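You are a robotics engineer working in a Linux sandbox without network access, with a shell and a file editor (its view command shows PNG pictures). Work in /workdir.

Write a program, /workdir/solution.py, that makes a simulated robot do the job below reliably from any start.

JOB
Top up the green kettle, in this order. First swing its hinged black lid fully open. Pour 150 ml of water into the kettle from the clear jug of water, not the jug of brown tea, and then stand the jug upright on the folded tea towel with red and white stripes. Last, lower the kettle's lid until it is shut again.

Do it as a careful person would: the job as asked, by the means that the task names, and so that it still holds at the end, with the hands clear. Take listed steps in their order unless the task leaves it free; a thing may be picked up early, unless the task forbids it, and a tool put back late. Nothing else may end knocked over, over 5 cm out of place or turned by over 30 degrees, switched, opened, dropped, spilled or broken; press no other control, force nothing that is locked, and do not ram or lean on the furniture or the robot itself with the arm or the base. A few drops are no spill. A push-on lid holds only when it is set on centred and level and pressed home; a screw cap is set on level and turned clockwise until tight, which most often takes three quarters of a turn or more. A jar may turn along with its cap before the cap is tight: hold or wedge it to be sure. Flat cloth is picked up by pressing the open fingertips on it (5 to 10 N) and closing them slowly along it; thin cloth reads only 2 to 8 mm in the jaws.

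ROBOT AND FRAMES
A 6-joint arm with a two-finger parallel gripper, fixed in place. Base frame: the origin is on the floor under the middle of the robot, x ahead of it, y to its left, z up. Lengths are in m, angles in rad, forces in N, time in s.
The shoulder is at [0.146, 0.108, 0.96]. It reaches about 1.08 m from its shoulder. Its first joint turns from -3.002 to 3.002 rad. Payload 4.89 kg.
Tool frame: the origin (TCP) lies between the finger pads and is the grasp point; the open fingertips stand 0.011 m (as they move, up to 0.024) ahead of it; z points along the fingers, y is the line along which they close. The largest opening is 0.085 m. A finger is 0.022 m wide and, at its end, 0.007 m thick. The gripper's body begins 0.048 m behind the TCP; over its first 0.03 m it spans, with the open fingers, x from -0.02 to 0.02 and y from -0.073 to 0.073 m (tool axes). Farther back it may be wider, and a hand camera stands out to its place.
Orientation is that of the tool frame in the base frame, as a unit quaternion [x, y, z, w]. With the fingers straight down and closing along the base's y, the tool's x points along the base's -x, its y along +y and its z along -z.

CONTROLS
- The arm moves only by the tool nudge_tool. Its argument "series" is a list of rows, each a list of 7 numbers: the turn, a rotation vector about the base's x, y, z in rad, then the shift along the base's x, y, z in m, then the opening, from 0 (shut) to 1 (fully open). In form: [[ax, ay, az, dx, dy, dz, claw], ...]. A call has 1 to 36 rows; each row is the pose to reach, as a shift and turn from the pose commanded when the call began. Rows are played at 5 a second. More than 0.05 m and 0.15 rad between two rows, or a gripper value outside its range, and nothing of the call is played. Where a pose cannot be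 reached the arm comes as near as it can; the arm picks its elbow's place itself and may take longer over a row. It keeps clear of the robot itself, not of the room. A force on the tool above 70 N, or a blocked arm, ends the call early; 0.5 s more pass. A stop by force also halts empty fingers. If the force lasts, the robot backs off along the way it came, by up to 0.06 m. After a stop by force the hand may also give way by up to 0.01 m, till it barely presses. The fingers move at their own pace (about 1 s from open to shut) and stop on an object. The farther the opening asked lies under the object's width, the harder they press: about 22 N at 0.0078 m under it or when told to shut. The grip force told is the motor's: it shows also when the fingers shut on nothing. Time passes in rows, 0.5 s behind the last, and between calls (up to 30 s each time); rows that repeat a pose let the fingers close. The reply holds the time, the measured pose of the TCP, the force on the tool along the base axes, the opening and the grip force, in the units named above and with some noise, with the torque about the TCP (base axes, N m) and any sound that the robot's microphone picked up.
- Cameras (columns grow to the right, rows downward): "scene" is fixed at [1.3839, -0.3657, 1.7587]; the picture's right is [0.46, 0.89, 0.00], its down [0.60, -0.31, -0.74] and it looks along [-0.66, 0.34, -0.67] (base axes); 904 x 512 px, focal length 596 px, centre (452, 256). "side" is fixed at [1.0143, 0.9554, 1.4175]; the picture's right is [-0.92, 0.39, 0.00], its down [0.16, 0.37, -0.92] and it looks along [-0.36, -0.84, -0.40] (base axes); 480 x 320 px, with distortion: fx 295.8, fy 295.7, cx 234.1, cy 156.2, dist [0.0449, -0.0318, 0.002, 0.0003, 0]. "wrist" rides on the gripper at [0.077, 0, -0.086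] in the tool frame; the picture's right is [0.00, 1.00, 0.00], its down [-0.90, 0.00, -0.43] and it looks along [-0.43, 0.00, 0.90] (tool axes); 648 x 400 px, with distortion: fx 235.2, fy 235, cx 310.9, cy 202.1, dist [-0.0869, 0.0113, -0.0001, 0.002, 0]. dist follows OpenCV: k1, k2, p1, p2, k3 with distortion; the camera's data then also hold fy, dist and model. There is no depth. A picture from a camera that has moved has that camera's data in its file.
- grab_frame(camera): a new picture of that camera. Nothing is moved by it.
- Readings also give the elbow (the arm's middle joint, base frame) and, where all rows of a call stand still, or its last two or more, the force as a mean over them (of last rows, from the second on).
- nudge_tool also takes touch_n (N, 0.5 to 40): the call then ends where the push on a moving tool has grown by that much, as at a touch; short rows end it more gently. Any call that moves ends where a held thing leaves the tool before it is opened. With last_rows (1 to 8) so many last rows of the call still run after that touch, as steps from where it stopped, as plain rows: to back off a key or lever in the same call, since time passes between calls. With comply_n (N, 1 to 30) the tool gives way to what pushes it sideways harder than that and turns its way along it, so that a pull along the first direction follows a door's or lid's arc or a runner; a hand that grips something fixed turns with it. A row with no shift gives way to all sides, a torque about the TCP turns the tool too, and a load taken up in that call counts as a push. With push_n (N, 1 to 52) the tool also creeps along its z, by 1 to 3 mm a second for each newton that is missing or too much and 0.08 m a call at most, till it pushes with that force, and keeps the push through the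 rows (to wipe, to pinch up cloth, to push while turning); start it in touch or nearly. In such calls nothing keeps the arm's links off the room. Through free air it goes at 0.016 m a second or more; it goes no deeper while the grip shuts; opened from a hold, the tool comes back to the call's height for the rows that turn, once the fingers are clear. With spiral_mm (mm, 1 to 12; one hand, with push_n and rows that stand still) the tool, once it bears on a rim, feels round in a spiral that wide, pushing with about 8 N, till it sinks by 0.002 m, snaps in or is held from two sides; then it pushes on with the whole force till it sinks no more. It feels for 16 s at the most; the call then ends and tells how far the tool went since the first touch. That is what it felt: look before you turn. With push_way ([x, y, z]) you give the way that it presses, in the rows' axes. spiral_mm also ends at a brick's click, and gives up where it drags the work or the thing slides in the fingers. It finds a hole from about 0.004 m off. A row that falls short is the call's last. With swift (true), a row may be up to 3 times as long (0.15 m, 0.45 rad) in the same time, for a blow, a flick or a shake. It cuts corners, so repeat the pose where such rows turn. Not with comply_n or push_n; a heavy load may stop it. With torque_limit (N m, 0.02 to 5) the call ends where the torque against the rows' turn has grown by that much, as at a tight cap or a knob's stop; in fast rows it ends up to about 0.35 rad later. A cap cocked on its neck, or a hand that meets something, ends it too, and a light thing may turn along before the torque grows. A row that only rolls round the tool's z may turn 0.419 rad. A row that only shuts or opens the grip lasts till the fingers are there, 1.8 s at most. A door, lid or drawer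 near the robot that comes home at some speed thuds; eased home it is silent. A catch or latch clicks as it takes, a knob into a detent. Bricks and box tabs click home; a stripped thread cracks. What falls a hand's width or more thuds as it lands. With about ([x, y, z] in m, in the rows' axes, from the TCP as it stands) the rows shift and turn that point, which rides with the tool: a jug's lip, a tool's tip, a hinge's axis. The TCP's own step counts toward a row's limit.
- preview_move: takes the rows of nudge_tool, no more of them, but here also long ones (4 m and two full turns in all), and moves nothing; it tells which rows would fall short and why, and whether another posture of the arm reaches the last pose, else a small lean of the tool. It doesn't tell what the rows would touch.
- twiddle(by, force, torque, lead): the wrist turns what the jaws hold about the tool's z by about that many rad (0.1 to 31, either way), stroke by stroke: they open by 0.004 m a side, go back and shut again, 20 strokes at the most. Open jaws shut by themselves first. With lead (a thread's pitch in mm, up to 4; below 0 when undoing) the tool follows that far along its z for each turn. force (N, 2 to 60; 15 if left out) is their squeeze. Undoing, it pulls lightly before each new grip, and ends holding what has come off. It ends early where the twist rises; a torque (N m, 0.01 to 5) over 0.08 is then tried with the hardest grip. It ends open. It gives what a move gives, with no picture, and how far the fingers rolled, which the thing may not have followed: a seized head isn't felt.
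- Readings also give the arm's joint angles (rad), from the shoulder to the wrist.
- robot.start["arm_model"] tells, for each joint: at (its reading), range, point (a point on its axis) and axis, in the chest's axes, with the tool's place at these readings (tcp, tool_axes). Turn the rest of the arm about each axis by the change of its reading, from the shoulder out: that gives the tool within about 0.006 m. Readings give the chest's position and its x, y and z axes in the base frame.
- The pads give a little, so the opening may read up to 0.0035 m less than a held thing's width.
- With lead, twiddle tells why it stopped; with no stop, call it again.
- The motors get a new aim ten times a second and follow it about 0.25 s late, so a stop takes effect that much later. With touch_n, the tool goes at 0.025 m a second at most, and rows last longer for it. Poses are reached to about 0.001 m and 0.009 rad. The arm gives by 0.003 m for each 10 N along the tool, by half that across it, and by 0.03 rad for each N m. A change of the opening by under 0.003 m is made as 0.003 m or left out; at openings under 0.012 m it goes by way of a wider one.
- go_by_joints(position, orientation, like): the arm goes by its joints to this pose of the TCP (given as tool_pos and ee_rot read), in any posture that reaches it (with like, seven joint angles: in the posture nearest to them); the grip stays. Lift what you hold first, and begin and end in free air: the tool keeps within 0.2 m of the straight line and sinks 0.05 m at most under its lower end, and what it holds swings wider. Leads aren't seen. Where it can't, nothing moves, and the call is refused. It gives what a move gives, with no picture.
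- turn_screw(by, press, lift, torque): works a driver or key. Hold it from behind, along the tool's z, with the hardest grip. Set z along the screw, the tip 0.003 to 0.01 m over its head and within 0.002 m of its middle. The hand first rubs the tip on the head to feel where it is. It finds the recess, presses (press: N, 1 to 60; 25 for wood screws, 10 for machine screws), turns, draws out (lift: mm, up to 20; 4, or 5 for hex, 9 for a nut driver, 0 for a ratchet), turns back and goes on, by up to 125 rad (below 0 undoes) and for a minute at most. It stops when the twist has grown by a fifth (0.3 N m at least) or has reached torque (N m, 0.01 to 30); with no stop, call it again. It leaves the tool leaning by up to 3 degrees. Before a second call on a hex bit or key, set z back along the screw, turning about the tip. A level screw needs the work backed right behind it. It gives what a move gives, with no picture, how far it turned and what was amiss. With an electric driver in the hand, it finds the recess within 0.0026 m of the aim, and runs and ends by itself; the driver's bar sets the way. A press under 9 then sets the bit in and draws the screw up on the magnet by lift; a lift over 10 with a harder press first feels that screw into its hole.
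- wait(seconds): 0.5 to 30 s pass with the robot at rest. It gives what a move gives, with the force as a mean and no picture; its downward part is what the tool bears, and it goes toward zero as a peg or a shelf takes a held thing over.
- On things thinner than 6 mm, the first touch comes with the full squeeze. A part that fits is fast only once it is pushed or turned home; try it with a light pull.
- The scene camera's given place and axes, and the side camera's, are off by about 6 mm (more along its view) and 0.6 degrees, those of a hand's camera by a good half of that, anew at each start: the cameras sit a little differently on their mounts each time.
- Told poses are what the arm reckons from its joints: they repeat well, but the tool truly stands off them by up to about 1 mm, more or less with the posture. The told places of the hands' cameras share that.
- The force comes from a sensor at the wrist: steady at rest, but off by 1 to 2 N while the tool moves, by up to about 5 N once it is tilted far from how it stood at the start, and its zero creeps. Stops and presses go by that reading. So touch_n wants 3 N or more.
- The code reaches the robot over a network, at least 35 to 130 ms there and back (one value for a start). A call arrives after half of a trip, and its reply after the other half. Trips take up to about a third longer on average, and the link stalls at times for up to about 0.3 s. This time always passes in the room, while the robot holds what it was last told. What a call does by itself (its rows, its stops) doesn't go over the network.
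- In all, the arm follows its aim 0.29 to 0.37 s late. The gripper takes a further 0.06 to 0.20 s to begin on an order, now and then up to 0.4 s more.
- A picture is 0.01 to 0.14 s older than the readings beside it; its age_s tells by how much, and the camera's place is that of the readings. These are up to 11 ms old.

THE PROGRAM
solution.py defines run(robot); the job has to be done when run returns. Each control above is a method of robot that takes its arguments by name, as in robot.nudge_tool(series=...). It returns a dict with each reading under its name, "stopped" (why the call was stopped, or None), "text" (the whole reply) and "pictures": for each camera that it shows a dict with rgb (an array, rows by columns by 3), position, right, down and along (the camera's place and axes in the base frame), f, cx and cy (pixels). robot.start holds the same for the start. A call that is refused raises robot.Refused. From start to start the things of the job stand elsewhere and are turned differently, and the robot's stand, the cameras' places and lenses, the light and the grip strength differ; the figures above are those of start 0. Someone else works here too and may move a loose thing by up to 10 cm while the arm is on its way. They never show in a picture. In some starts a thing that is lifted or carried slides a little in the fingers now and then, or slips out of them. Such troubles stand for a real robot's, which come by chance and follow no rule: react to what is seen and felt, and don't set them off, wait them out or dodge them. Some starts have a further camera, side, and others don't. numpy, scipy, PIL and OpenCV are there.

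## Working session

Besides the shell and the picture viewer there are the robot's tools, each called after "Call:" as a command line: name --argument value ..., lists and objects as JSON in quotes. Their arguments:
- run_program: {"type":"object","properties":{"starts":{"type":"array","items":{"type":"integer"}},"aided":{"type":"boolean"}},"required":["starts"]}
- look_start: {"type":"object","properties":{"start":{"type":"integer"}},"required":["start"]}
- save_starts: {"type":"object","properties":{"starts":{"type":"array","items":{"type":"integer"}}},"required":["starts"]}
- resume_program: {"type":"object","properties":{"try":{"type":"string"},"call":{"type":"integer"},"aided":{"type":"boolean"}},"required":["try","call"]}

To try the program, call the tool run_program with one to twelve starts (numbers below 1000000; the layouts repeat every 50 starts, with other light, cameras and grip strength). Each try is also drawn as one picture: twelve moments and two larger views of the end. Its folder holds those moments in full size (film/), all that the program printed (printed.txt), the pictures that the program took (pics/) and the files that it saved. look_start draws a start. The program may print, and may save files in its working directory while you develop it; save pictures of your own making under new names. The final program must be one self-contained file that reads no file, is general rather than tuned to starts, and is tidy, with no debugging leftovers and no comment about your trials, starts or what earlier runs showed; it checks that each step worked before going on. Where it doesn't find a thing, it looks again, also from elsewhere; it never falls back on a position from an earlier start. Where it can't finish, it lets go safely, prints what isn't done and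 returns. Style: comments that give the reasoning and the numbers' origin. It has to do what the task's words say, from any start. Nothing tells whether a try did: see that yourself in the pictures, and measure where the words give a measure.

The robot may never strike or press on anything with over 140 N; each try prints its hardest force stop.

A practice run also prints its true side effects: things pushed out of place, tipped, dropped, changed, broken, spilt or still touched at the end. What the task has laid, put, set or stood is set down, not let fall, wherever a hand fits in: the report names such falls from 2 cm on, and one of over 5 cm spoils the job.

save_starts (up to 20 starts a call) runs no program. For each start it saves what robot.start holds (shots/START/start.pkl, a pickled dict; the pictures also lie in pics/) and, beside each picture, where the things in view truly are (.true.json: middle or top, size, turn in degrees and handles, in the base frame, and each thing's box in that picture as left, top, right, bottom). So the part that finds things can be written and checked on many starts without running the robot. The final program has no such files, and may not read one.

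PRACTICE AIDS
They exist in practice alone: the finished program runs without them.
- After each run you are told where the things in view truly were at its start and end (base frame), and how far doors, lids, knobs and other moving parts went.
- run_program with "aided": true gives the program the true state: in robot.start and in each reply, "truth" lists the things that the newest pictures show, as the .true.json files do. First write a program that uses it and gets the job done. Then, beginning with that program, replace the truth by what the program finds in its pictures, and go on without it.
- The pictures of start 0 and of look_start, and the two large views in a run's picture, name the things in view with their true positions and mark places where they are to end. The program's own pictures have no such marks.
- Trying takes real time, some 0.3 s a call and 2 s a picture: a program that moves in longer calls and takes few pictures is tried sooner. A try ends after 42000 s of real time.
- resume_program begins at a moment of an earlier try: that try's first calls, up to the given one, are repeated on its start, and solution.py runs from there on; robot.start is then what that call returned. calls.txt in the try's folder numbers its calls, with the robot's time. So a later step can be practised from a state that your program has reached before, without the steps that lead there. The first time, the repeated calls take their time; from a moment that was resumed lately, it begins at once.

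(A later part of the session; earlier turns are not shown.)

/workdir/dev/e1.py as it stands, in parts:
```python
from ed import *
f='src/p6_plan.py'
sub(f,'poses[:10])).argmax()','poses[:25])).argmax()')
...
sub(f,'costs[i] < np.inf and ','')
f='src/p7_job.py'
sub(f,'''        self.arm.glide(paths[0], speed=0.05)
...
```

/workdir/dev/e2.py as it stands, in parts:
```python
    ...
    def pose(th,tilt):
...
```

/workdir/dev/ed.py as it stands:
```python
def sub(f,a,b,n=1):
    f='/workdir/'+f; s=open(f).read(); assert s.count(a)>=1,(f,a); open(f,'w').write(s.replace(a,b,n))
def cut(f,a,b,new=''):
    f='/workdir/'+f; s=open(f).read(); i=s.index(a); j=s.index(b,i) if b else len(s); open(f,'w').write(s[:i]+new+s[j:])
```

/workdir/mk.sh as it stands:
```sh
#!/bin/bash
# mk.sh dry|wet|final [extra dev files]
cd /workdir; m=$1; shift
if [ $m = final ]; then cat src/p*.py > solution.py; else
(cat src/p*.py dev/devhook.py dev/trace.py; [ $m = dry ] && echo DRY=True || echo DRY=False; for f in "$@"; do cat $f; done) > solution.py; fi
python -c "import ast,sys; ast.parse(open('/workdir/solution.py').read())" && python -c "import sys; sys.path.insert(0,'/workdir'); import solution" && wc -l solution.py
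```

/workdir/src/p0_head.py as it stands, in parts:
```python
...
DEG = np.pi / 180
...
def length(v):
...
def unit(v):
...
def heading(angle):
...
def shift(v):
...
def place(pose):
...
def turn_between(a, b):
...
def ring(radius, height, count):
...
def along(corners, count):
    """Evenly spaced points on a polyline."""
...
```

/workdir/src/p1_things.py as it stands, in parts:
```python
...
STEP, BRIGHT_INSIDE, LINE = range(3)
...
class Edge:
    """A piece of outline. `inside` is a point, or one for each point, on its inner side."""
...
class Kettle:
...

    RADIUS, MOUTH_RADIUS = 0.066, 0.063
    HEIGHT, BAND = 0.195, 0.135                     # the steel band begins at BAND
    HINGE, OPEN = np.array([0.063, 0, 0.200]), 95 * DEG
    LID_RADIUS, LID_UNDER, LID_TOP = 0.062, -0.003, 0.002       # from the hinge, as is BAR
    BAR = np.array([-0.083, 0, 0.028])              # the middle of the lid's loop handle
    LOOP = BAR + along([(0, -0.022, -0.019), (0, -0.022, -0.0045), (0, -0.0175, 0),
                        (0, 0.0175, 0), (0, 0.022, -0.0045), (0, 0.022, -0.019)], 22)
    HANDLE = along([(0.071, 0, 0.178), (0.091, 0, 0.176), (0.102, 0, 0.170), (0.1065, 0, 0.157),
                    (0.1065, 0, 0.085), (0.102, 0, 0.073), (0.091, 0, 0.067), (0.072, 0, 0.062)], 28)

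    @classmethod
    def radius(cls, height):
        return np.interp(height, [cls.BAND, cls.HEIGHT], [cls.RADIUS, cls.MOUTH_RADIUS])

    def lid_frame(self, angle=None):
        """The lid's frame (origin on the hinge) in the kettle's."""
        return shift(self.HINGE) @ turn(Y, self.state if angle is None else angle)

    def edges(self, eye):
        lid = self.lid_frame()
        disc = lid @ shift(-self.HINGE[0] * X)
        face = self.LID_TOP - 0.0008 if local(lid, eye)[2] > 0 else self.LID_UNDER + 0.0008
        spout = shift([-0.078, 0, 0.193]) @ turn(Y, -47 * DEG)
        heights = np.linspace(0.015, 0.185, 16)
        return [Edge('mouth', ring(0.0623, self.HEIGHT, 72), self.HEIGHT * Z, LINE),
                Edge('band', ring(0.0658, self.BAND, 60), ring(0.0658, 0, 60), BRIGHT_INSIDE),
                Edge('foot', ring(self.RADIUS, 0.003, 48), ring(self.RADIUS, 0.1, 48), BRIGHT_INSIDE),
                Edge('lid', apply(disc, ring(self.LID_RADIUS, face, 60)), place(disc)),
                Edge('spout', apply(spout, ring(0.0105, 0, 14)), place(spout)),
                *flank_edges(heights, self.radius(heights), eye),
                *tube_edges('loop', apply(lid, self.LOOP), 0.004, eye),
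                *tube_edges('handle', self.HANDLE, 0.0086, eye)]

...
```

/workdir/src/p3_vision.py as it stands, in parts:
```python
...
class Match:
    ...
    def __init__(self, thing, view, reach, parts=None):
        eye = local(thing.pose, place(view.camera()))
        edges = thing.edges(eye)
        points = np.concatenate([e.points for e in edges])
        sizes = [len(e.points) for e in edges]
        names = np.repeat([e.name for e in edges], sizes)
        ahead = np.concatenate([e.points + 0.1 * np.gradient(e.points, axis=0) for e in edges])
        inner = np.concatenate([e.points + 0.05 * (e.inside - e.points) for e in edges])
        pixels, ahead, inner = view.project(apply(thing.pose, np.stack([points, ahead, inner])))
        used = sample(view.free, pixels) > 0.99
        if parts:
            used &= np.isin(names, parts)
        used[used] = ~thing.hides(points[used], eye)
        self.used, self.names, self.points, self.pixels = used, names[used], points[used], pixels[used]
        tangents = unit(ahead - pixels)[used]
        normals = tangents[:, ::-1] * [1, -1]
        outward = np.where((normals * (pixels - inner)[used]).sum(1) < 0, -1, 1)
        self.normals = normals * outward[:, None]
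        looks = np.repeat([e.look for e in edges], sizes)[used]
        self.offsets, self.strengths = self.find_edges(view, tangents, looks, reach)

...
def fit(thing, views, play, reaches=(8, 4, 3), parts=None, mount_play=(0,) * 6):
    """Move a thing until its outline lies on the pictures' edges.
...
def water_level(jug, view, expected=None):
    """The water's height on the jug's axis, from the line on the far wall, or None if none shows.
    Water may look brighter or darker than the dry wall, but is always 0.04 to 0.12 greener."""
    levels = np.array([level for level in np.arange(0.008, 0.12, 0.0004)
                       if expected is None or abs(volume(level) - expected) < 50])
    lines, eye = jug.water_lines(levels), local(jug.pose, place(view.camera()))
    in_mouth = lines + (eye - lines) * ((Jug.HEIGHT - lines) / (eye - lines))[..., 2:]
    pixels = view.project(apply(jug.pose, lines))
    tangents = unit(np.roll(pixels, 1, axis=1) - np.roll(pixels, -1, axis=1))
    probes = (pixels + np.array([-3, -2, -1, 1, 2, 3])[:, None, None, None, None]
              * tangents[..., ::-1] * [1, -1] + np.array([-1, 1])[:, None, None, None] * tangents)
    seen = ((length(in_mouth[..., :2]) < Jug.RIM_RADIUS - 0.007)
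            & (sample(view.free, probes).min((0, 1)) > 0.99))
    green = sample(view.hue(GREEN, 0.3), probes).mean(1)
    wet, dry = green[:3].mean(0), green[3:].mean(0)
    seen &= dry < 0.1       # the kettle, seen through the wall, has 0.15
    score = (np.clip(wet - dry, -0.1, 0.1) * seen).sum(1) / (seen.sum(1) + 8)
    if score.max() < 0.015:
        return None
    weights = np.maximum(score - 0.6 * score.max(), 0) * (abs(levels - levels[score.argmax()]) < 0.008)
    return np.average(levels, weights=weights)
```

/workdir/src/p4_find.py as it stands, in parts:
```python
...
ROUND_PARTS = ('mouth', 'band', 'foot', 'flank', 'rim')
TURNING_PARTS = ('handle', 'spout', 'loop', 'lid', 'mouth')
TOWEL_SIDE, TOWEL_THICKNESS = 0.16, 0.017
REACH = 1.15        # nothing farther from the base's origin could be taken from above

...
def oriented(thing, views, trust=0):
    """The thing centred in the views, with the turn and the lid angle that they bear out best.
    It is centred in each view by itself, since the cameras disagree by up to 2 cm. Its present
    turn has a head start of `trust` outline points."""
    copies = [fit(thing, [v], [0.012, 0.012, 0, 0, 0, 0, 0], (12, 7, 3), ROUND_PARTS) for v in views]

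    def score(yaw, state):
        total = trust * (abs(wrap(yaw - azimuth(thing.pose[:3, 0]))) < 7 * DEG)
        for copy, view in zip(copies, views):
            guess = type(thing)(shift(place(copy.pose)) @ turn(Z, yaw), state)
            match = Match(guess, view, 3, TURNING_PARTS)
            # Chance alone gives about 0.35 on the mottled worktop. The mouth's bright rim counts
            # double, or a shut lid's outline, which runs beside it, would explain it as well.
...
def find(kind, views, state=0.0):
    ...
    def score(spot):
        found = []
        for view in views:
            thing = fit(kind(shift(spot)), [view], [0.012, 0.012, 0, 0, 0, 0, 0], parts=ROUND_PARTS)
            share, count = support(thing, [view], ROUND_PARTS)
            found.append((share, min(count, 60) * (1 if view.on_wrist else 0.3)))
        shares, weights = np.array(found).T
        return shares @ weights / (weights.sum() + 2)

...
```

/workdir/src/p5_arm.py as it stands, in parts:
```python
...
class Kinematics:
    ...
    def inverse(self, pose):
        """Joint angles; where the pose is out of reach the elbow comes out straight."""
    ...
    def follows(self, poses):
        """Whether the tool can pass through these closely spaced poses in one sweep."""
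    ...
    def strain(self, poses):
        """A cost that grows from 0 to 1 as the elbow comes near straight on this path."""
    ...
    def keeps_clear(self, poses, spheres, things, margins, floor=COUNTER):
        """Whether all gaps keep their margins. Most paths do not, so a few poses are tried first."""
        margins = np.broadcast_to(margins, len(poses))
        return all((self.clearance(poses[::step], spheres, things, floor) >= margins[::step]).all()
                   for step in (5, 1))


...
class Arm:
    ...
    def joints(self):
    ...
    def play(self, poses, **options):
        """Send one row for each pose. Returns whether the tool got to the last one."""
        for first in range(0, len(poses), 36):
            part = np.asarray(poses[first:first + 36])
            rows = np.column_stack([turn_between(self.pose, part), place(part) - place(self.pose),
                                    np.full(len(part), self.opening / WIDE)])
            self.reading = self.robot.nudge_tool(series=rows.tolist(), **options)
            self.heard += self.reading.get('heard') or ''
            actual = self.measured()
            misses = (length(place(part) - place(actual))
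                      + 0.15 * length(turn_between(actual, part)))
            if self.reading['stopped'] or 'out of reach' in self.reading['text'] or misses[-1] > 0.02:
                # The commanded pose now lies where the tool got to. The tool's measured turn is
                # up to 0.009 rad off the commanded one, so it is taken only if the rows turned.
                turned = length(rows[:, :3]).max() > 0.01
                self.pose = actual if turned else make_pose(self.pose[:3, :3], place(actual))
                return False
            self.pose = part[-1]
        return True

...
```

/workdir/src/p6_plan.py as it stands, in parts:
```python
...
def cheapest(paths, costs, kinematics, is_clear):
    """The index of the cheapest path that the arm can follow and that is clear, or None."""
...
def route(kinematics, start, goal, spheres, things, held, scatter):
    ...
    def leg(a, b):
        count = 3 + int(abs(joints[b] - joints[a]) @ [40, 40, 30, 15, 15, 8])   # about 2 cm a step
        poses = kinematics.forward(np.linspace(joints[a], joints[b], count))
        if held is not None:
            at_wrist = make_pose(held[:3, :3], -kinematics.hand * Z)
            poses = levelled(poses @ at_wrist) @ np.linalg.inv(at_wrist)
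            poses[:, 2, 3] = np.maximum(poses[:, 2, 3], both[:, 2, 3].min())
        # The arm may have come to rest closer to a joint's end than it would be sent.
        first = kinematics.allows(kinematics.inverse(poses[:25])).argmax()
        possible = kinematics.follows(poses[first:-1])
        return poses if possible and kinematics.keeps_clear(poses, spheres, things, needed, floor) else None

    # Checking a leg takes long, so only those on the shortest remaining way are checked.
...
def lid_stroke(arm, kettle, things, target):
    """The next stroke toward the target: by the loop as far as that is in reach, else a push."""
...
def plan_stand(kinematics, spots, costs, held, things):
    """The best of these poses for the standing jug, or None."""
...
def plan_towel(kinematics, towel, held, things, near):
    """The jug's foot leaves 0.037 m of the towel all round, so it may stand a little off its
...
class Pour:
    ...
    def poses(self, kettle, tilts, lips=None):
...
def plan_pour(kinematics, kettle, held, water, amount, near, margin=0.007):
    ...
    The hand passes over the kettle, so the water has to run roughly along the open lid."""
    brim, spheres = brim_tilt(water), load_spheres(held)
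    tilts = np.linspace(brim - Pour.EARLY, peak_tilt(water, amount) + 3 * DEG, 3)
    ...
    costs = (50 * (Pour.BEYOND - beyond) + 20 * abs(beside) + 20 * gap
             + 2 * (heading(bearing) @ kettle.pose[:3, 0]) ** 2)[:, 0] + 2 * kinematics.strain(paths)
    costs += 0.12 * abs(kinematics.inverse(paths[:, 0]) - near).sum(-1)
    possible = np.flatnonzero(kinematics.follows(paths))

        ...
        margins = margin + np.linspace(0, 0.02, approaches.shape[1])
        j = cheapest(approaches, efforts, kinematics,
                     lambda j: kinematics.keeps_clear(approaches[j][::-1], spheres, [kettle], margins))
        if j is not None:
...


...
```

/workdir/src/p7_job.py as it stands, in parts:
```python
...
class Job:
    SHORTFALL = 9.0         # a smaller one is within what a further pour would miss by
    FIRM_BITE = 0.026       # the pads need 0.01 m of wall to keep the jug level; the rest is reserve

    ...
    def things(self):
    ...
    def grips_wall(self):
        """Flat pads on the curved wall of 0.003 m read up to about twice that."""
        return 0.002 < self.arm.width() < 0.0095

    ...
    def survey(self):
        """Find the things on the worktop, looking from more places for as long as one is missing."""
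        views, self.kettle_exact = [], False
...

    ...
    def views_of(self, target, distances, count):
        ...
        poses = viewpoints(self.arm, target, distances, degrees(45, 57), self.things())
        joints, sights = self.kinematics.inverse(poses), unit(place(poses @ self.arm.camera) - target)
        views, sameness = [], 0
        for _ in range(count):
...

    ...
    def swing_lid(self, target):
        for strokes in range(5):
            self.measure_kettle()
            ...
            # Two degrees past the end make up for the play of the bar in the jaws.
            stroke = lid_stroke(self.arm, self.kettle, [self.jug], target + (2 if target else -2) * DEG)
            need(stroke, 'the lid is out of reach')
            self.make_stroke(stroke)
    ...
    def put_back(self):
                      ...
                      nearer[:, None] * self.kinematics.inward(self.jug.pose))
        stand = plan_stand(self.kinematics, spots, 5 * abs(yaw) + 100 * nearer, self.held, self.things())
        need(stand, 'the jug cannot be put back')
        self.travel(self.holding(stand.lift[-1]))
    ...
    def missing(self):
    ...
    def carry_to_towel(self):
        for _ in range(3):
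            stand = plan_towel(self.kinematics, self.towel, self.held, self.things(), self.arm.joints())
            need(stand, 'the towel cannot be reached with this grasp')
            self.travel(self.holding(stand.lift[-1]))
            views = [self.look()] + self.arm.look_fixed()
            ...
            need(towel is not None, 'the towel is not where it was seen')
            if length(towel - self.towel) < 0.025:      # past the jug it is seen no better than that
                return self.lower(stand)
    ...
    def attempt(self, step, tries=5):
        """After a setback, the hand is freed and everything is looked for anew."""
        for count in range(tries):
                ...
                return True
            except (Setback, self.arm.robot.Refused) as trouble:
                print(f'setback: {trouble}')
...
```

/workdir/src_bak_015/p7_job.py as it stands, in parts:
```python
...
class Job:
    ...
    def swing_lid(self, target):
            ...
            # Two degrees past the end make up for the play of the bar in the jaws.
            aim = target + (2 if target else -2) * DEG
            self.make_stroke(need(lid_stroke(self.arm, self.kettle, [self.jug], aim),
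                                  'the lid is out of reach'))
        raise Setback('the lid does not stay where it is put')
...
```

```bash
cd /workdir && python - <<'E'
import sys; sys.path.insert(0,'dev')
from ed import *
sub('src/p7_job.py','for strokes in range(5):','for strokes in range(4):')
sub('src/p1_things.py','''    HANDLE = along([(0.071, 0, 0.178), (0.091, 0, 0.176), (0.102, 0, 0.170), (0.1065, 0, 0.157),
                    (0.1065, 0, 0.085), (0.102, 0, 0.073), (0.091, 0, 0.067), (0.072, 0, 0.062)], 28)''',
'''    HANDLE = along([(0.071, 0, 0.178), (0.091, 0, 0.176), (0.102, 0, 0.170),
                    (0.1065, 0, 0.157), (0.1065, 0, 0.085),
                    (0.102, 0, 0.073), (0.091, 0, 0.067), (0.072, 0, 0.062)], 28)''')
sub('src/p1_things.py','''                Edge('foot', ring(self.RADIUS, 0.003, 48), ring(self.RADIUS, 0.1, 48), BRIGHT_INSIDE),''',
'''                Edge('foot', ring(self.RADIUS, 0.003, 48), ring(self.RADIUS, 0.1, 48),
                     BRIGHT_INSIDE),''')
sub('src/p3_vision.py','''        self.used, self.names, self.points, self.pixels = used, names[used], points[used], pixels[used]
''','''        self.used, self.names = used, names[used]
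        self.points, self.pixels = points[used], pixels[used]
''')
sub('src/p3_vision.py','''    weights = np.maximum(score - 0.6 * score.max(), 0) * (abs(levels - levels[score.argmax()]) < 0.008)
    return np.average(levels, weights=weights)''','''    near_peak = abs(levels - levels[score.argmax()]) < 0.008
    return np.average(levels, weights=np.maximum(score - 0.6 * score.max(), 0) * near_peak)''')
sub('src/p4_find.py','''    copies = [fit(thing, [v], [0.012, 0.012, 0, 0, 0, 0, 0], (12, 7, 3), ROUND_PARTS) for v in views]''',
'''    copies = [fit(thing, [view], SLIDING, (12, 7, 3), ROUND_PARTS) for view in views]''')
sub('src/p4_find.py','''fit(kind(shift(spot)), [view], [0.012, 0.012, 0, 0, 0, 0, 0], parts=ROUND_PARTS)''','''fit(kind(shift(spot)), [view], SLIDING, parts=ROUND_PARTS)''')
sub('src/p4_find.py','''TOWEL_SIDE, TOWEL_THICKNESS = 0.16, 0.017
''','''SLIDING = (0.012, 0.012, 0, 0, 0, 0, 0)     # the play of a fit that only centres a thing
TOWEL_SIDE, TOWEL_THICKNESS = 0.16, 0.017
''')
sub('src/p5_arm.py','''"""Whether all gaps keep their margins. Most paths do not, so a few poses are tried first."""''','''"""Whether all gaps keep their margins. Most paths fail, so a few poses are tried first."""''')
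sub('src/p5_arm.py','''            if self.reading['stopped'] or 'out of reach' in self.reading['text'] or misses[-1] > 0.02:
''','''            fell_short = 'out of reach' in self.reading['text'] or misses[-1] > 0.02
            if self.reading['stopped'] or fell_short:
''')
sub('src/p5_arm.py','''            misses = (length(place(part) - place(actual))
                      + 0.15 * length(turn_between(actual, part)))
            fell_short = 'out of reach' in self.reading['text'] or misses[-1] > 0.02
            if self.reading['stopped'] or fell_short:
''','''            miss = length(place(part[-1] - actual)) + 0.15 * length(turn_between(actual, part[-1]))
            if self.reading['stopped'] or 'out of reach' in self.reading['text'] or miss > 0.02:
''')
sub('src/p6_plan.py','''        possible = kinematics.follows(poses[first:-1])
        return poses if possible and kinematics.keeps_clear(poses, spheres, things, needed, floor) else None
''','''        possible = (kinematics.follows(poses[first:-1])
                    and kinematics.keeps_clear(poses, spheres, things, needed, floor))
        return poses if possible else None
''')
sub('src/p6_plan.py','''             + 2 * (heading(bearing) @ kettle.pose[:3, 0]) ** 2)[:, 0] + 2 * kinematics.strain(paths)
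    costs += 0.12 * abs(kinematics.inverse(paths[:, 0]) - near).sum(-1)''','''             + 2 * (heading(bearing) @ kettle.pose[:3, 0]) ** 2)[:, 0]
    costs += 2 * kinematics.strain(paths)
    costs += 0.12 * abs(kinematics.inverse(paths[:, 0]) - near).sum(-1)''')
sub('src/p6_plan.py','''        j = cheapest(approaches, efforts, kinematics,
                     lambda j: kinematics.keeps_clear(approaches[j][::-1], spheres, [kettle], margins))''',
'''        j = cheapest(approaches, efforts, kinematics, lambda j: kinematics.keeps_clear(
            approaches[j][::-1], spheres, [kettle], margins))''')
sub('src/p7_job.py','''# the pads need 0.01 m of wall to keep the jug level; the rest is reserve''','''# the pads need 0.01 m of wall to hold the jug level; the rest is spare''')
sub('src/p7_job.py','''"""Find the things on the worktop, looking from more places for as long as one is missing."""''','''"""Find the things on the worktop, looking from more places while one is missing."""''')
sub('src/p7_job.py','''        joints, sights = self.kinematics.inverse(poses), unit(place(poses @ self.arm.camera) - target)
''','''        joints = self.kinematics.inverse(poses)
        sights = unit(place(poses @ self.arm.camera) - target)
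''')
sub('src/p7_job.py','''            stroke = lid_stroke(self.arm, self.kettle, [self.jug], target + (2 if target else -2) * DEG)
''','''            aim = target + (2 if target else -2) * DEG
            stroke = lid_stroke(self.arm, self.kettle, [self.jug], aim)
''')
sub('src/p7_job.py','''        stand = plan_stand(self.kinematics, spots, 5 * abs(yaw) + 100 * nearer, self.held, self.things())
''','''        costs = 5 * abs(yaw) + 100 * nearer
        stand = plan_stand(self.kinematics, spots, costs, self.held, self.things())
''')
sub('src/p7_job.py','''            stand = plan_towel(self.kinematics, self.towel, self.held, self.things(), self.arm.joints())
''','''            stand = plan_towel(self.kinematics, self.towel, self.held, self.things(),
                               self.arm.joints())
''')
sub('src/p7_job.py','''0.025:      # past the jug it is seen no better than that''','''0.025:      # past the jug it is seen no better''')
E
awk 'length>100 {print FILENAME": "FNR": "length}' src/*.py; grep -h inhand runs/02[4-7]*/log.txt | awk '{print $4}' | sort -n | head -20 | tr '\n' ' '; cat dev/mc.py | head -70
```

```text
0.58 0.65 0.65 0.66 0.69 0.70 0.70 0.70 0.70 0.73 0.73 0.75 0.75 0.75 0.75 0.75 0.75 0.76 0.76 0.76 import os; os.environ['OMP_NUM_THREADS']=os.environ['OPENBLAS_NUM_THREADS']='1'
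from pl2 import *
d=pickle.load(open('/workdir/shots/3/start.pkl','rb'))
class Ref(Exception): pass
def rand(seed):
    if seed>=10000: a,k,j,t=layout(seed-10000); return k,replace(j,state=level(400)),t
    r=np.random.default_rng(seed)
    while 1:
        k=np.array([r.uniform(.63,.89),r.uniform(-.4,-.02)]); j=np.array([r.uniform(.64,.89),r.uniform(-.12,.24)]); t=np.array([r.uniform(.7,.9),r.uniform(.2,.56)])
        if j[1]-k[1]>.1 and length(j-k)>.155 and length(t-j)>.19 and t[1]>j[1] and length(t-[.06,0])<.93 and length(k-[.06,0])<.86:
            if seed>=1000:
                v=r.uniform(.04,.1)*heading(r.uniform(0,6.28))[:2]; k,j,t=[(k+v,j,t),(k,j+v,t),(k,j,t+v)][seed%3]
                if length(j-k)<.145 or length(t-j)<.15: continue
            K=Kettle(standing(*k,r.uniform(-np.pi,np.pi))); J=Jug(standing(*j,r.uniform(-np.pi,np.pi)),level(r.uniform(315,470)))
            if K.solid_gap(local(K.pose,apply(J.pose,Jug.HANDLE))).min()>.025 and J.gap(apply(K.pose,Kettle.HANDLE)).min()>.03: return K,J,np.r_[t,.887]
def sim(seed,verbose=False):
    W=types.SimpleNamespace(); W.k,W.j,W.t=rand(seed); log=[]; desc=f'k {place(W.k.pose)[:2]} {azimuth(W.k.pose[:3,0])/DEG:.0f} j {place(W.j.pose)[:2]} {azimuth(W.j.pose[:3,0])/DEG:.0f} {volume(W.j.state):.0f} t {W.t[:2]}'
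    rng=np.random.default_rng(seed); W.rows=0; W.g=np.ones(3); W.laden=0
    class A(Arm):
        def play(s,poses,**o):
            s.pose=np.asarray(poses)[-1]; s.reading={**s.reading,'stopped':'touch' if o.get('touch_n')==4 else None}; W.rows+=len(poses)
            if job.held is not None: W.laden+=len(poses)*.2+.5
            if o.get('touch_n')==4:
                p=s.pose@job.held; z=W.t[2] if length((place(p)-W.t)[:2])<.06 else COUNTER; s.pose=moved(s.pose,(z-p[2,3])*Z); W.j=replace(W.j,pose=levelled(s.pose@job.held),state=level(job.water))
            if not s.kinematics.allows(s.kinematics.inverse(np.asarray(poses))).all() and o.get('touch_n')!=4: log.append('LIMIT:'+sys._getframe(2).f_code.co_name+'/'+sys._getframe(3).f_code.co_name)
            K=s.kinematics; q=K.inverse(np.asarray(poses)); pan,lift,elbow,bend=q.T[:4,:,None]; out,side=heading(pan[:,0]),heading(pan[:,0]+np.pi/2)
            el=K.base+K.upper*(np.sin(lift)*out+np.cos(lift)*Z); en=el+K.fore*(np.sin(lift+elbow)*out+np.cos(lift+elbow)*Z); link=np.cos(lift+elbow-bend)*out-np.sin(lift+elbow-bend)*Z
            pts=np.stack([el+(en-el)*f+.02*side for f in (.4,.55,.7,.85,1)]+[en+f*side for f in (-.03,.06,K.offset)]+[en+K.offset*side+f*link for f in (-.03,.05,K.wrist)],1)
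            g=np.array([(pts[...,2]-CLUTTER).min(),(job.kettle or W.k).gap(pts).min(),W.j.gap(pts).min() if job.held is None else 1])-.045; W.g=np.minimum(W.g,g)
            s.heard='click'; return True
        def measured(s): return getattr(s,'pose',None) if hasattr(s,'pose') else Arm.measured(s)
        def width(s): return .006
        def look_fixed(s): return []
    class J(Job):
        def look(s):
            if s.held is not None:
                s.held=s.held@shift([0,0,.1])@turn(rng.normal(size=3)*.4*DEG)@shift([0,0,-.1-rng.uniform(0,.002)]); s.firm=True; s.water_seen=s.water
            return types.SimpleNamespace(told=s.arm.pose@s.arm.camera,mask=lambda p:0)
        def locate(s,v): s.kettle,s.jug,s.towel=W.k,W.j,W.t; return True
        def measure(s,th,h,ds,play):
            v=s.views_of(place(th.pose)+h*Z,ds,2 if s.calibrated else 3); s.calibrated=True; return (W.k if isinstance(th,Kettle) else W.j),v
        def confirm(s,th): s.look()
        def make_stroke(s,st): Job.make_stroke(s,st); W.k=s.kettle; log.append(('h' if st.opening else 'p')+f'{st.angles[-1]/DEG:.0f}')
        def tip(s,p,a): log.append(f'pour({p.bearing[0]/DEG:.0f},{p.beyond[0]*1e3:.0f},{p.beside[0]*1e3:.0f},{p.gap[0]*1e3:.0f})'); Job.tip(s,p,a)
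    S.Arm=A; S.water_level=lambda j,v,e=None:j.state; S.find_towel=lambda v:W.t; S.print=lambda m:m.startswith(('setb','not')) and log.append('['+m+']')
    job=J(types.SimpleNamespace(start=d,Refused=Ref)); S.Job=lambda r:job; t=time.time()
    try: S.run(None)
    except Exception as e:
        import traceback; log.append('CRASH '+traceback.format_exc()[-400:])
    print(seed,desc,' '.join(log),f'arm {W.g[0]*1e3:.0f} {W.g[1]*1e3:.0f} {W.g[2]*1e3:.0f} laden {W.laden:.0f} cpu {time.time()-t:.0f}',flush=True)
if __name__=='__main__':
    for s in (range(*map(int,sys.argv[1].split(':'))) if ':' in sys.argv[1] else map(int,sys.argv[1:])): sim(s)
```

```bash
cd /workdir && python - <<'E'
import sys; sys.path.insert(0,'dev')
from ed import *
sub('src/p7_job.py','''        """Flat pads on the curved wall of 0.003 m read up to about twice that."""
        return 0.002 <''','''        """Flat, soft pads on the curved wall of 0.003 m read from half to three times that."""
        return 0.0015 <''')
sub('src/p7_job.py','''        """After a setback, the hand is freed and everything is looked for anew."""''','''        """After a setback, the hand is freed and everything is looked for anew. A refused move
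        counts as one, and so does a fit that breaks down for want of anything to fit."""''')
sub('src/p7_job.py','except (Setback, self.arm.robot.Refused) as trouble','except (Setback, self.arm.robot.Refused, ValueError) as trouble')
E
./mk.sh final; cat dev/mcs.sh; nproc; head -12 dev/pl2.py; mkdir -p /tmp/mc; for i in 0 1 2 3; do (python dev/mc.py $((600+i*8)):$((608+i*8)) > /tmp/mc/z$i.txt 2>&1 &) ; done; sleep 200; cat /tmp/mc/z*.txt | cut -c1-220
```

```text
1629 solution.py
cat "$@" | wc -l; cat "$@" | awk '{for(i=1;i<=NF;i++) if($i=="arm" && $(i+4)=="laden" && ($(i+1)<-50||$(i+2)<10||$(i+3)<20||$(i+5)>40||$(i+7)>20)) print}' | grep -vE "\[(setb|not)|CRASH"| cut -c1-250; echo; cat "$@" | grep -E "\[(setb|not)|CRASH" | sed -E 's/(\[setback[^]]*\] )\1+/\1x /' | cut -c1-260
2
from pl1 import *
def level(w): return brentq(lambda l: volume(l)-w,0.01,0.125)
def jugseq(arm,k,j,tw,w):
    t=time.time(); k=replace(k,state=95*DEG); K=arm.kinematics; g=plan_grasp(K,replace(j,state=level(w)),k,tw,150)
    if g is None: return f'{w} FAIL {time.time()-t:.1f}s'
    t=time.time()-t
    held=g.held; lift=g.lift@np.linalg.inv(held); near=K.inverse(lift[-1]); p,c=plan_pour(K,k,held,w,150,near); put=plan_towel(K,tw,held,[k],near); tl=np.linalg.inv(held)
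    s0=p.approach(k)[0]; t1=time.time(); r1=route(K,lift[-1],s0,load_spheres(held),[k],held); t2=time.time(); put=plan_towel(K,tw,held,[k],K.inverse(s0)); r2=route(K,s0,put.lift[-1]@tl,load_spheres(held),[k],held); t2=time.time()-t2
    dur=lambda P: 'FAIL' if P is None else '%.1f'%np.maximum(length(np.diff(place(P),axis=0))/.23,length(turn_between(P[:-1],P[1:]))/.7).sum()
    PP=p.poses(k,pour_tilts(w,peak_tilt(w,150)))
    rng=np.random.default_rng(0); ok=''
    for i in range(0,6,2):
600 k [ 0.73 -0.31] 150 j [0.66 0.2 ] -168 372 t [0.8  0.47] h97 pour(235,6,0,14) h-2 arm 124 84 169 laden 30 cpu 16
601 k [ 0.66 -0.33] -83 j [0.64 0.09] 134 333 t [0.78 0.48] h97 pour(190,6,0,24) h-2 arm 171 140 169 laden 29 cpu 10
602 k [ 0.7  -0.06] 158 j [0.85 0.08] 7 410 t [0.7  0.44] h97 pour(245,6,0,14) h-2 arm 124 22 164 laden 27 cpu 2
603 k [ 0.68 -0.26] 84 j [0.69 0.02] -126 347 t [0.7  0.54] h97 pour(170,6,0,24) h-2 arm 154 30 169 laden 30 cpu 20
604 k [ 0.69 -0.4 ] 167 j [ 0.64 -0.03] -3 469 t [0.88 0.31] h97 pour(75,6,0,14) h-2 arm 138 72 180 laden 32 cpu 22
605 k [ 0.66 -0.09] -55 j [0.79 0.07] -3 422 t [0.76 0.3 ] h97 pour(215,6,0,14) h-2 arm 176 32 173 laden 26 cpu 4
606 k [ 0.83 -0.12] -60 j [0.65 0.04] 69 342 t [0.72 0.22] h60 p97 pour(215,6,0,14) p60 h-2 arm 42 56 31 laden 27 cpu 14
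607 k [ 0.77 -0.4 ] -95 j [0.65 0.16] -84 437 t [0.74 0.52] h60 p97 pour(175,6,0,24) p60 h-2 arm 41 73 121 laden 32 cpu 12
608 k [ 0.64 -0.09] -129 j [0.89 0.1 ] 53 343 t [0.86 0.29] h97 pour(300,6,0,14) h-2 arm 164 50 169 laden 27 cpu 6
609 k [ 0.73 -0.32] 145 j [ 0.87 -0.05] 131 366 t [0.85 0.35] h97 pour(230,6,0,14) h-2 arm 123 28 169 laden 30 cpu 10
610 k [ 0.72 -0.24] -149 j [ 0.64 -0.1 ] 77 420 t [0.73 0.44] h97 pour(115,6,0,14) h-2 arm 178 47 172 laden 31 cpu 13
611 k [ 0.78 -0.34] -90 j [0.81 0.22] 60 401 t [0.85 0.44] h60 p97 pour(200,6,0,24) p60 h-2 arm 41 74 169 laden 31 cpu 14
612 k [ 0.67 -0.28] -32 j [ 0.8  -0.04] -87 419 t [0.8 0.3] h60 p97 pour(240,6,0,14) p60 h-2 arm -9 63 172 laden 28 cpu 8
613 k [ 0.67 -0.32] -15 j [0.79 0.15] 90 333 t [0.79 0.48] h60 p97 pour(70,6,0,14) p60 h-2 arm 42 91 169 laden 29 cpu 10
614 k [ 0.79 -0.38] -145 j [0.85 0.  ] 108 445 t [0.77 0.54] h97 pour(125,6,0,24) h-2 arm 143 99 170 laden 28 cpu 20
615 k [ 0.7  -0.26] -66 j [ 0.72 -0.06] -83 393 t [0.83 0.48] h60 p97 pour(215,6,0,14) p60 h-2 arm 40 98 89 laden 32 cpu 13
616 k [ 0.72 -0.32] -153 j [ 0.75 -0.08] -125 454 t [0.8  0.49] h97 pour(115,6,0,14) h-2 arm 175 40 178 laden 26 cpu 17
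617 k [ 0.83 -0.18] -135 j [ 0.78 -0.02] -170 354 t [0.83 0.33] h97 pour(120,6,-8,24) h-2 arm 169 55 169 laden 34 cpu 14
618 k [ 0.77 -0.16] -146 j [0.7  0.09] -124 363 t [0.86 0.37] h97 pour(125,6,0,24) h-2 arm 136 63 169 laden 28 cpu 20
619 k [ 0.67 -0.21] -10 j [0.88 0.01] -120 387 t [0.83 0.26] h60 p97 pour(260,6,0,14) p60 h-2 arm 41 33 169 laden 27 cpu 6
620 k [ 0.87 -0.22] -42 j [ 0.77 -0.09] -128 411 t [0.83 0.3 ] h52 p97 pour(220,6,-8,14) p44 h-2 arm 82 97 104 laden 29 cpu 10
621 k [ 0.77 -0.21] 136 j [0.88 0.02] 174 403 t [0.72 0.32] h97 pour(225,6,0,14) h-2 arm 128 6 170 laden 32 cpu 10
622 k [ 0.82 -0.31] -2 j [ 0.67 -0.08] 168 427 t [0.85 0.29] h52 p97 pour(95,6,0,14) p44 h-2 arm 32 91 146 laden 28 cpu 12
623 k [ 0.64 -0.07] -115 j [0.89 0.18] -156 366 t [0.74 0.54] h97 pour(315,6,0,14) h-2 arm 174 65 169 laden 27 cpu 7
624 k [ 0.64 -0.37] -40 j [0.66 0.16] 6 469 t [0.82 0.52] h60 p97 pour(225,6,0,14) p60 h-2 arm -9 63 180 laden 28 cpu 8
625 k [ 0.74 -0.19] -66 j [0.67 0.2 ] -63 394 t [0.86 0.34] h60 p97 pour(215,6,0,14) p60 h-2 arm 42 57 79 laden 30 cpu 12
626 k [ 0.75 -0.07] 50 j [0.68 0.18] -160 382 t [0.72 0.39] h97 pour(140,6,0,24) h-2 arm 176 82 169 laden 27 cpu 11
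627 k [ 0.67 -0.21] 26 j [0.78 0.1 ] 26 318 t [0.7  0.38] h97 pour(110,6,0,14) h-2 arm 147 30 169 laden 30 cpu 8
628 k [ 0.88 -0.19] -91 j [0.67 0.  ] -7 430 t [0.82 0.51] h97 LIMIT:go/pour_once pour(195,6,0,24) h-2 arm 145 129 168 laden 31 cpu 22
629 k [ 0.68 -0.25] 20 j [0.89 0.14] 94 451 t [0.84 0.38] h60 p97 pour(110,6,0,14) p60 h-2 arm 42 57 177 laden 29 cpu 6
630 k [ 0.78 -0.4 ] 22 j [0.67 0.15] 34 374 t [0.87 0.4 ] h60 p97 pour(115,6,0,14) p60 h-2 arm 44 107 169 laden 30 cpu 14
631 k [ 0.83 -0.21] 15 j [ 0.67 -0.08] -83 390 t [0.79 0.36] h60 p97 pour(110,6,0,14) p52 h-2 arm 41 87 94 laden 28 cpu 13
```

Call:
run_program --starts '[20,21,22,23,24,25,26,27,28,29]'

```text
start 20: the program ran to its end; ended at 251 s after 135 calls; force stops 0; side effects: none; picture: runs/028_start20/film.png
truly, at the start (base frame, m): kettle lid middle [0.825, -0.202, 1.071], turned to -0.0 degrees (shut 0.0, open 95.0); water jug middle [0.775, 0.078, 0.935], turned -34.0 degrees; kettle middle [0.829, -0.229, 0.967], turned -81.0 degrees; folded tea towel middle [0.849, 0.358, 0.878], turned 56.0 degrees
truly, at the end (base frame, m): kettle lid middle [0.824, -0.202, 1.071], turned to 0.0 degrees (shut 0.0, open 95.0); water jug middle [0.837, 0.367, 0.952], turned 132.0 degrees; kettle middle [0.829, -0.229, 0.967], turned -80.0 degrees; folded tea towel middle [0.849, 0.358, 0.878], turned 57.0 degrees
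truly, parts that move: kettle lid turns from 0 (shut) to 95 (open) degrees: -0 at the start, -0 to 95 on the way, 0 at the end; kettle hundred degree key slides from 0 (shut) to 3 (open) mm: -0 at the start, -0 to -0 on the way, -0 at the end; kettle forty five degree key slides from 0 (shut) to 3 (open) mm: -0 at the start, -0 to -0 on the way, -0 at the end; peninsula top drawer slides from 0 (shut) to 450 (open) mm: 0 at the start, 0 to 0 on the way, 0 at the end
done: opening the kettle's lid
153 ml poured
done: pouring 150 ml
done: standing the jug on the towel
done: shutting the lid

start 21: the program ran to its end; ended at 188 s after 104 calls; force stops 0; side effects: none; picture: runs/028_start21/film.png
truly, at the start (base frame, m): kettle lid middle [0.666, -0.238, 1.071], turned to -0.0 degrees (shut 0.0, open 95.0); water jug middle [0.717, 0.001, 0.935], turned 147.0 degrees; kettle middle [0.668, -0.265, 0.967], turned -85.0 degrees; folded tea towel middle [0.735, 0.425, 0.878], turned -153.0 degrees
truly, at the end (base frame, m): kettle lid middle [0.666, -0.239, 1.071], turned to -0.0 degrees (shut 0.0, open 95.0); water jug middle [0.72, 0.414, 0.952], turned -140.0 degrees; kettle middle [0.669, -0.266, 0.967], turned -85.0 degrees; folded tea towel middle [0.735, 0.425, 0.878], turned -153.0 degrees
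truly, parts that move: kettle lid turns from 0 (shut) to 95 (open) degrees: -0 at the start, -0 to 95 on the way, -0 at the end; kettle hundred degree key slides from 0 (shut) to 3 (open) mm: -0 at the start, -0 to -0 on the way, -0 at the end; kettle eighty five degree key slides from 0 (shut) to 3 (open) mm: -0 at the start, -0 to -0 on the way, -0 at the end; kettle forty five degree key slides from 0 (shut) to 3 (open) mm: -0 at the start, -0 to -0 on the way, -0 at the end
done: opening the kettle's lid
155 ml poured
done: pouring 150 ml
done: standing the jug on the towel
done: shutting the lid

start 22: the program ran to its end; ended at 247 s after 134 calls; force stops 0; side effects: none; picture: runs/028_start22/film.png
truly, at the start (base frame, m): kettle lid middle [0.761, -0.275, 1.071], turned to -0.0 degrees (shut 0.0, open 95.0); water jug middle [0.787, 0.038, 0.935], turned -122.0 degrees; kettle middle [0.785, -0.261, 0.967], turned 29.0 degrees; folded tea towel middle [0.903, 0.365, 0.878], turned 147.0 degrees
truly, at the end (base frame, m): kettle lid middle [0.76, -0.275, 1.071], turned to 0.0 degrees (shut 0.0, open 95.0); water jug middle [0.865, 0.373, 0.952], turned 141.0 degrees; kettle middle [0.783, -0.261, 0.967], turned 32.0 degrees; folded tea towel middle [0.903, 0.365, 0.878], turned 147.0 degrees
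truly, parts that move: kettle lid turns from 0 (shut) to 95 (open) degrees: -0 at the start, -0 to 95 on the way, 0 at the end; kettle hundred degree key slides from 0 (shut) to 3 (open) mm: -0 at the start, -0 to -0 on the way, -0 at the end; kettle eighty five degree key slides from 0 (shut) to 3 (open) mm: -0 at the start, -0 to -0 on the way, -0 at the end; kettle forty five degree key slides from 0 (shut) to 3 (open) mm: -0 at the start, -0 to -0 on the way, -0 at the end
done: opening the kettle's lid
152 ml poured
done: pouring 150 ml
done: standing the jug on the towel
done: shutting the lid

start 23: the program ran to its end; ended at 197 s after 104 calls; force stops 0; side effects: none; picture: runs/028_start23/film.png
truly, at the start (base frame, m): kettle lid middle [0.676, -0.249, 1.071], turned to -0.0 degrees (shut 0.0, open 95.0); water jug middle [0.712, 0.045, 0.935], turned -149.0 degrees; kettle middle [0.683, -0.223, 0.967], turned 75.0 degrees; folded tea towel middle [0.7, 0.292, 0.878], turned -129.0 degrees
truly, at the end (base frame, m): kettle lid middle [0.676, -0.248, 1.071], turned to -0.0 degrees (shut 0.0, open 95.0); water jug middle [0.691, 0.271, 0.952], turned -114.0 degrees; kettle middle [0.682, -0.222, 0.967], turned 76.0 degrees; folded tea towel middle [0.7, 0.292, 0.878], turned -129.0 degrees
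truly, parts that move: kettle lid turns from 0 (shut) to 95 (open) degrees: -0 at the start, -0 to 95 on the way, -0 at the end; kettle hundred degree key slides from 0 (shut) to 3 (open) mm: -0 at the start, -0 to -0 on the way, -0 at the end; kettle eighty five degree key slides from 0 (shut) to 3 (open) mm: -0 at the start, -0 to -0 on the way, -0 at the end; kettle forty five degree key slides from 0 (shut) to 3 (open) mm: -0 at the start, -0 to -0 on the way, -0 at the end
done: opening the kettle's lid
150 ml poured
done: pouring 150 ml
done: standing the jug on the towel
done: shutting the lid

start 24: the program ran to its end; ended at 217 s after 120 calls; force stops 0; side effects: none; picture: runs/028_start24/film.png
truly, at the start (base frame, m): kettle lid middle [0.774, -0.323, 1.071], turned to -0.0 degrees (shut 0.0, open 95.0); water jug middle [0.717, -0.04, 0.935], turned 2.0 degrees; kettle middle [0.78, -0.297, 0.967], turned 77.0 degrees; folded tea towel middle [0.822, 0.137, 0.878], turned 91.0 degrees
truly, at the end (base frame, m): kettle lid middle [0.774, -0.321, 1.071], turned to -0.0 degrees (shut 0.0, open 95.0); water jug middle [0.806, 0.142, 0.952], turned 173.0 degrees; kettle middle [0.78, -0.295, 0.967], turned 78.0 degrees; folded tea towel middle [0.822, 0.137, 0.878], turned 91.0 degrees
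truly, parts that move: kettle lid turns from 0 (shut) to 95 (open) degrees: -0 at the start, -0 to 95 on the way, -0 at the end; kettle hundred degree key slides from 0 (shut) to 3 (open) mm: -0 at the start, -0 to -0 on the way, -0 at the end; kettle eighty five degree key slides from 0 (shut) to 3 (open) mm: -0 at the start, -0 to -0 on the way, -0 at the end; kettle forty five degree key slides from 0 (shut) to 3 (open) mm: -0 at the start, -0 to -0 on the way, -0 at the end
done: opening the kettle's lid
146 ml poured
done: pouring 150 ml
done: standing the jug on the towel
done: shutting the lid

start 25: the program ran to its end; ended at 212 s after 103 calls; force stops 0; side effects: none; picture: runs/028_start25/film.png
truly, at the start (base frame, m): kettle lid middle [0.729, -0.388, 1.071], turned to -0.0 degrees (shut 0.0, open 95.0); water jug middle [0.781, -0.052, 0.935], turned -133.0 degrees; kettle middle [0.725, -0.361, 0.967], turned 99.0 degrees; folded tea towel middle [0.825, 0.516, 0.878], turned -37.0 degrees
truly, at the end (base frame, m): kettle lid middle [0.729, -0.387, 1.071], turned to -0.0 degrees (shut 0.0, open 95.0); water jug middle [0.785, 0.506, 0.952], turned 178.0 degrees; kettle middle [0.724, -0.36, 0.967], turned 99.0 degrees; folded tea towel middle [0.825, 0.516, 0.878], turned -37.0 degrees
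truly, parts that move: kettle lid turns from 0 (shut) to 95 (open) degrees: -0 at the start, -0 to 95 on the way, -0 at the end; kettle hundred degree key slides from 0 (shut) to 3 (open) mm: -0 at the start, -0 to -0 on the way, -0 at the end; kettle eighty five degree key slides from 0 (shut) to 3 (open) mm: -0 at the start, -0 to -0 on the way, -0 at the end; kettle forty five degree key slides from 0 (shut) to 3 (open) mm: -0 at the start, -0 to -0 on the way, -0 at the end
done: opening the kettle's lid
147 ml poured
done: pouring 150 ml
done: standing the jug on the towel
done: shutting the lid

start 26: the program ran to its end; ended at 195 s after 102 calls; force stops 0; side effects: none; picture: runs/028_start26/film.png
truly, at the start (base frame, m): kettle lid middle [0.746, -0.264, 1.071], turned to -0.0 degrees (shut 0.0, open 95.0); water jug middle [0.73, 0.011, 0.935], turned 104.0 degrees; kettle middle [0.742, -0.237, 0.967], turned 99.0 degrees; folded tea towel middle [0.801, 0.363, 0.878], turned -149.0 degrees
truly, at the end (base frame, m): kettle lid middle [0.746, -0.264, 1.071], turned to -0.0 degrees (shut 0.0, open 95.0); water jug middle [0.79, 0.369, 0.952], turned 142.0 degrees; kettle middle [0.742, -0.237, 0.967], turned 99.0 degrees; folded tea towel middle [0.801, 0.363, 0.878], turned -149.0 degrees
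truly, parts that move: kettle lid turns from 0 (shut) to 95 (open) degrees: -0 at the start, -0 to 95 on the way, -0 at the end; kettle hundred degree key slides from 0 (shut) to 3 (open) mm: -0 at the start, -0 to -0 on the way, -0 at the end; kettle eighty five degree key slides from 0 (shut) to 3 (open) mm: -0 at the start, -0 to -0 on the way, -0 at the end; kettle forty five degree key slides from 0 (shut) to 3 (open) mm: -0 at the start, -0 to -0 on the way, -0 at the end
done: opening the kettle's lid
146 ml poured
done: pouring 150 ml
done: standing the jug on the towel
done: shutting the lid

start 27: the program ran to its end; ended at 203 s after 104 calls; force stops 0; side effects: none; picture: runs/028_start27/film.png
truly, at the start (base frame, m): kettle lid middle [0.769, -0.299, 1.071], turned to -0.0 degrees (shut 0.0, open 95.0); water jug middle [0.805, 0.073, 0.935], turned -138.0 degrees; kettle middle [0.761, -0.273, 0.967], turned 108.0 degrees; folded tea towel middle [0.826, 0.56, 0.878], turned 92.0 degrees
truly, at the end (base frame, m): kettle lid middle [0.769, -0.298, 1.071], turned to -0.0 degrees (shut 0.0, open 95.0); water jug middle [0.798, 0.542, 0.952], turned -173.0 degrees; kettle middle [0.76, -0.273, 0.967], turned 108.0 degrees; folded tea towel middle [0.826, 0.56, 0.878], turned 92.0 degrees
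truly, parts that move: kettle lid turns from 0 (shut) to 95 (open) degrees: -0 at the start, -0 to 95 on the way, -0 at the end; kettle hundred degree key slides from 0 (shut) to 3 (open) mm: -0 at the start, -0 to -0 on the way, -0 at the end; kettle eighty five degree key slides from 0 (shut) to 3 (open) mm: -0 at the start, -0 to -0 on the way, -0 at the end; kettle forty five degree key slides from 0 (shut) to 3 (open) mm: -0 at the start, -0 to -0 on the way, -0 at the end
done: opening the kettle's lid
143 ml poured
done: pouring 150 ml
done: standing the jug on the towel
done: shutting the lid

start 28: the program ran to its end; ended at 217 s after 121 calls; force stops 0; side effects: none; picture: runs/028_start28/film.png
truly, at the start (base frame, m): kettle lid middle [0.78, -0.219, 1.071], turned to -0.0 degrees (shut 0.0, open 95.0); water jug middle [0.794, -0.034, 0.935], turned -122.0 degrees; kettle middle [0.78, -0.246, 0.967], turned -90.0 degrees; folded tea towel middle [0.858, 0.3, 0.878], turned -139.0 degrees
truly, at the end (base frame, m): kettle lid middle [0.78, -0.219, 1.071], turned to -0.0 degrees (shut 0.0, open 95.0); water jug middle [0.856, 0.276, 0.952], turned -84.0 degrees; kettle middle [0.78, -0.247, 0.967], turned -91.0 degrees; folded tea towel middle [0.859, 0.3, 0.878], turned -139.0 degrees
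truly, parts that move: kettle lid turns from 0 (shut) to 95 (open) degrees: -0 at the start, -0 to 95 on the way, -0 at the end; kettle hundred degree key slides from 0 (shut) to 3 (open) mm: -0 at the start, -0 to -0 on the way, -0 at the end; kettle eighty five degree key slides from 0 (shut) to 3 (open) mm: -0 at the start, -0 to -0 on the way, -0 at the end; kettle forty five degree key slides from 0 (shut) to 3 (open) mm: -0 at the start, -0 to -0 on the way, -0 at the end
done: opening the kettle's lid
143 ml poured
done: pouring 150 ml
done: standing the jug on the towel
done: shutting the lid

start 29: the program ran to its end; ended at 197 s after 104 calls; force stops 0; side effects: none; picture: runs/028_start29/film.png
truly, at the start (base frame, m): kettle lid middle [0.718, -0.097, 1.071], turned to -0.0 degrees (shut 0.0, open 95.0); water jug middle [0.723, 0.075, 0.935], turned -150.0 degrees; kettle middle [0.725, -0.123, 0.967], turned -75.0 degrees; folded tea towel middle [0.741, 0.548, 0.878], turned 146.0 degrees
truly, at the end (base frame, m): kettle lid middle [0.718, -0.099, 1.071], turned to -0.0 degrees (shut 0.0, open 95.0); water jug middle [0.746, 0.531, 0.952], turned -80.0 degrees; kettle middle [0.726, -0.125, 0.967], turned -74.0 degrees; folded tea towel middle [0.741, 0.548, 0.878], turned 146.0 degrees
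truly, parts that move: kettle lid turns from 0 (shut) to 95 (open) degrees: -0 at the start, -0 to 95 on the way, -0 at the end; kettle forty five degree key slides from 0 (shut) to 3 (open) mm: -0 at the start, -0 to -0 on the way, -0 at the end; peninsula top drawer slides from 0 (shut) to 450 (open) mm: 0 at the start, 0 to 0 on the way, 0 at the end; kettle eighty five degree key slides from 0 (shut) to 3 (open) mm: -0 at the start, -0 to -0 on the way, -0 at the end; kettle hundred degree key slides from 0 (shut) to 3 (open) mm: -0 at the start, -0 to -0 on the way, -0 at the end
done: opening the kettle's lid
144 ml poured
done: pouring 150 ml
done: standing the jug on the towel
done: shutting the lid
```

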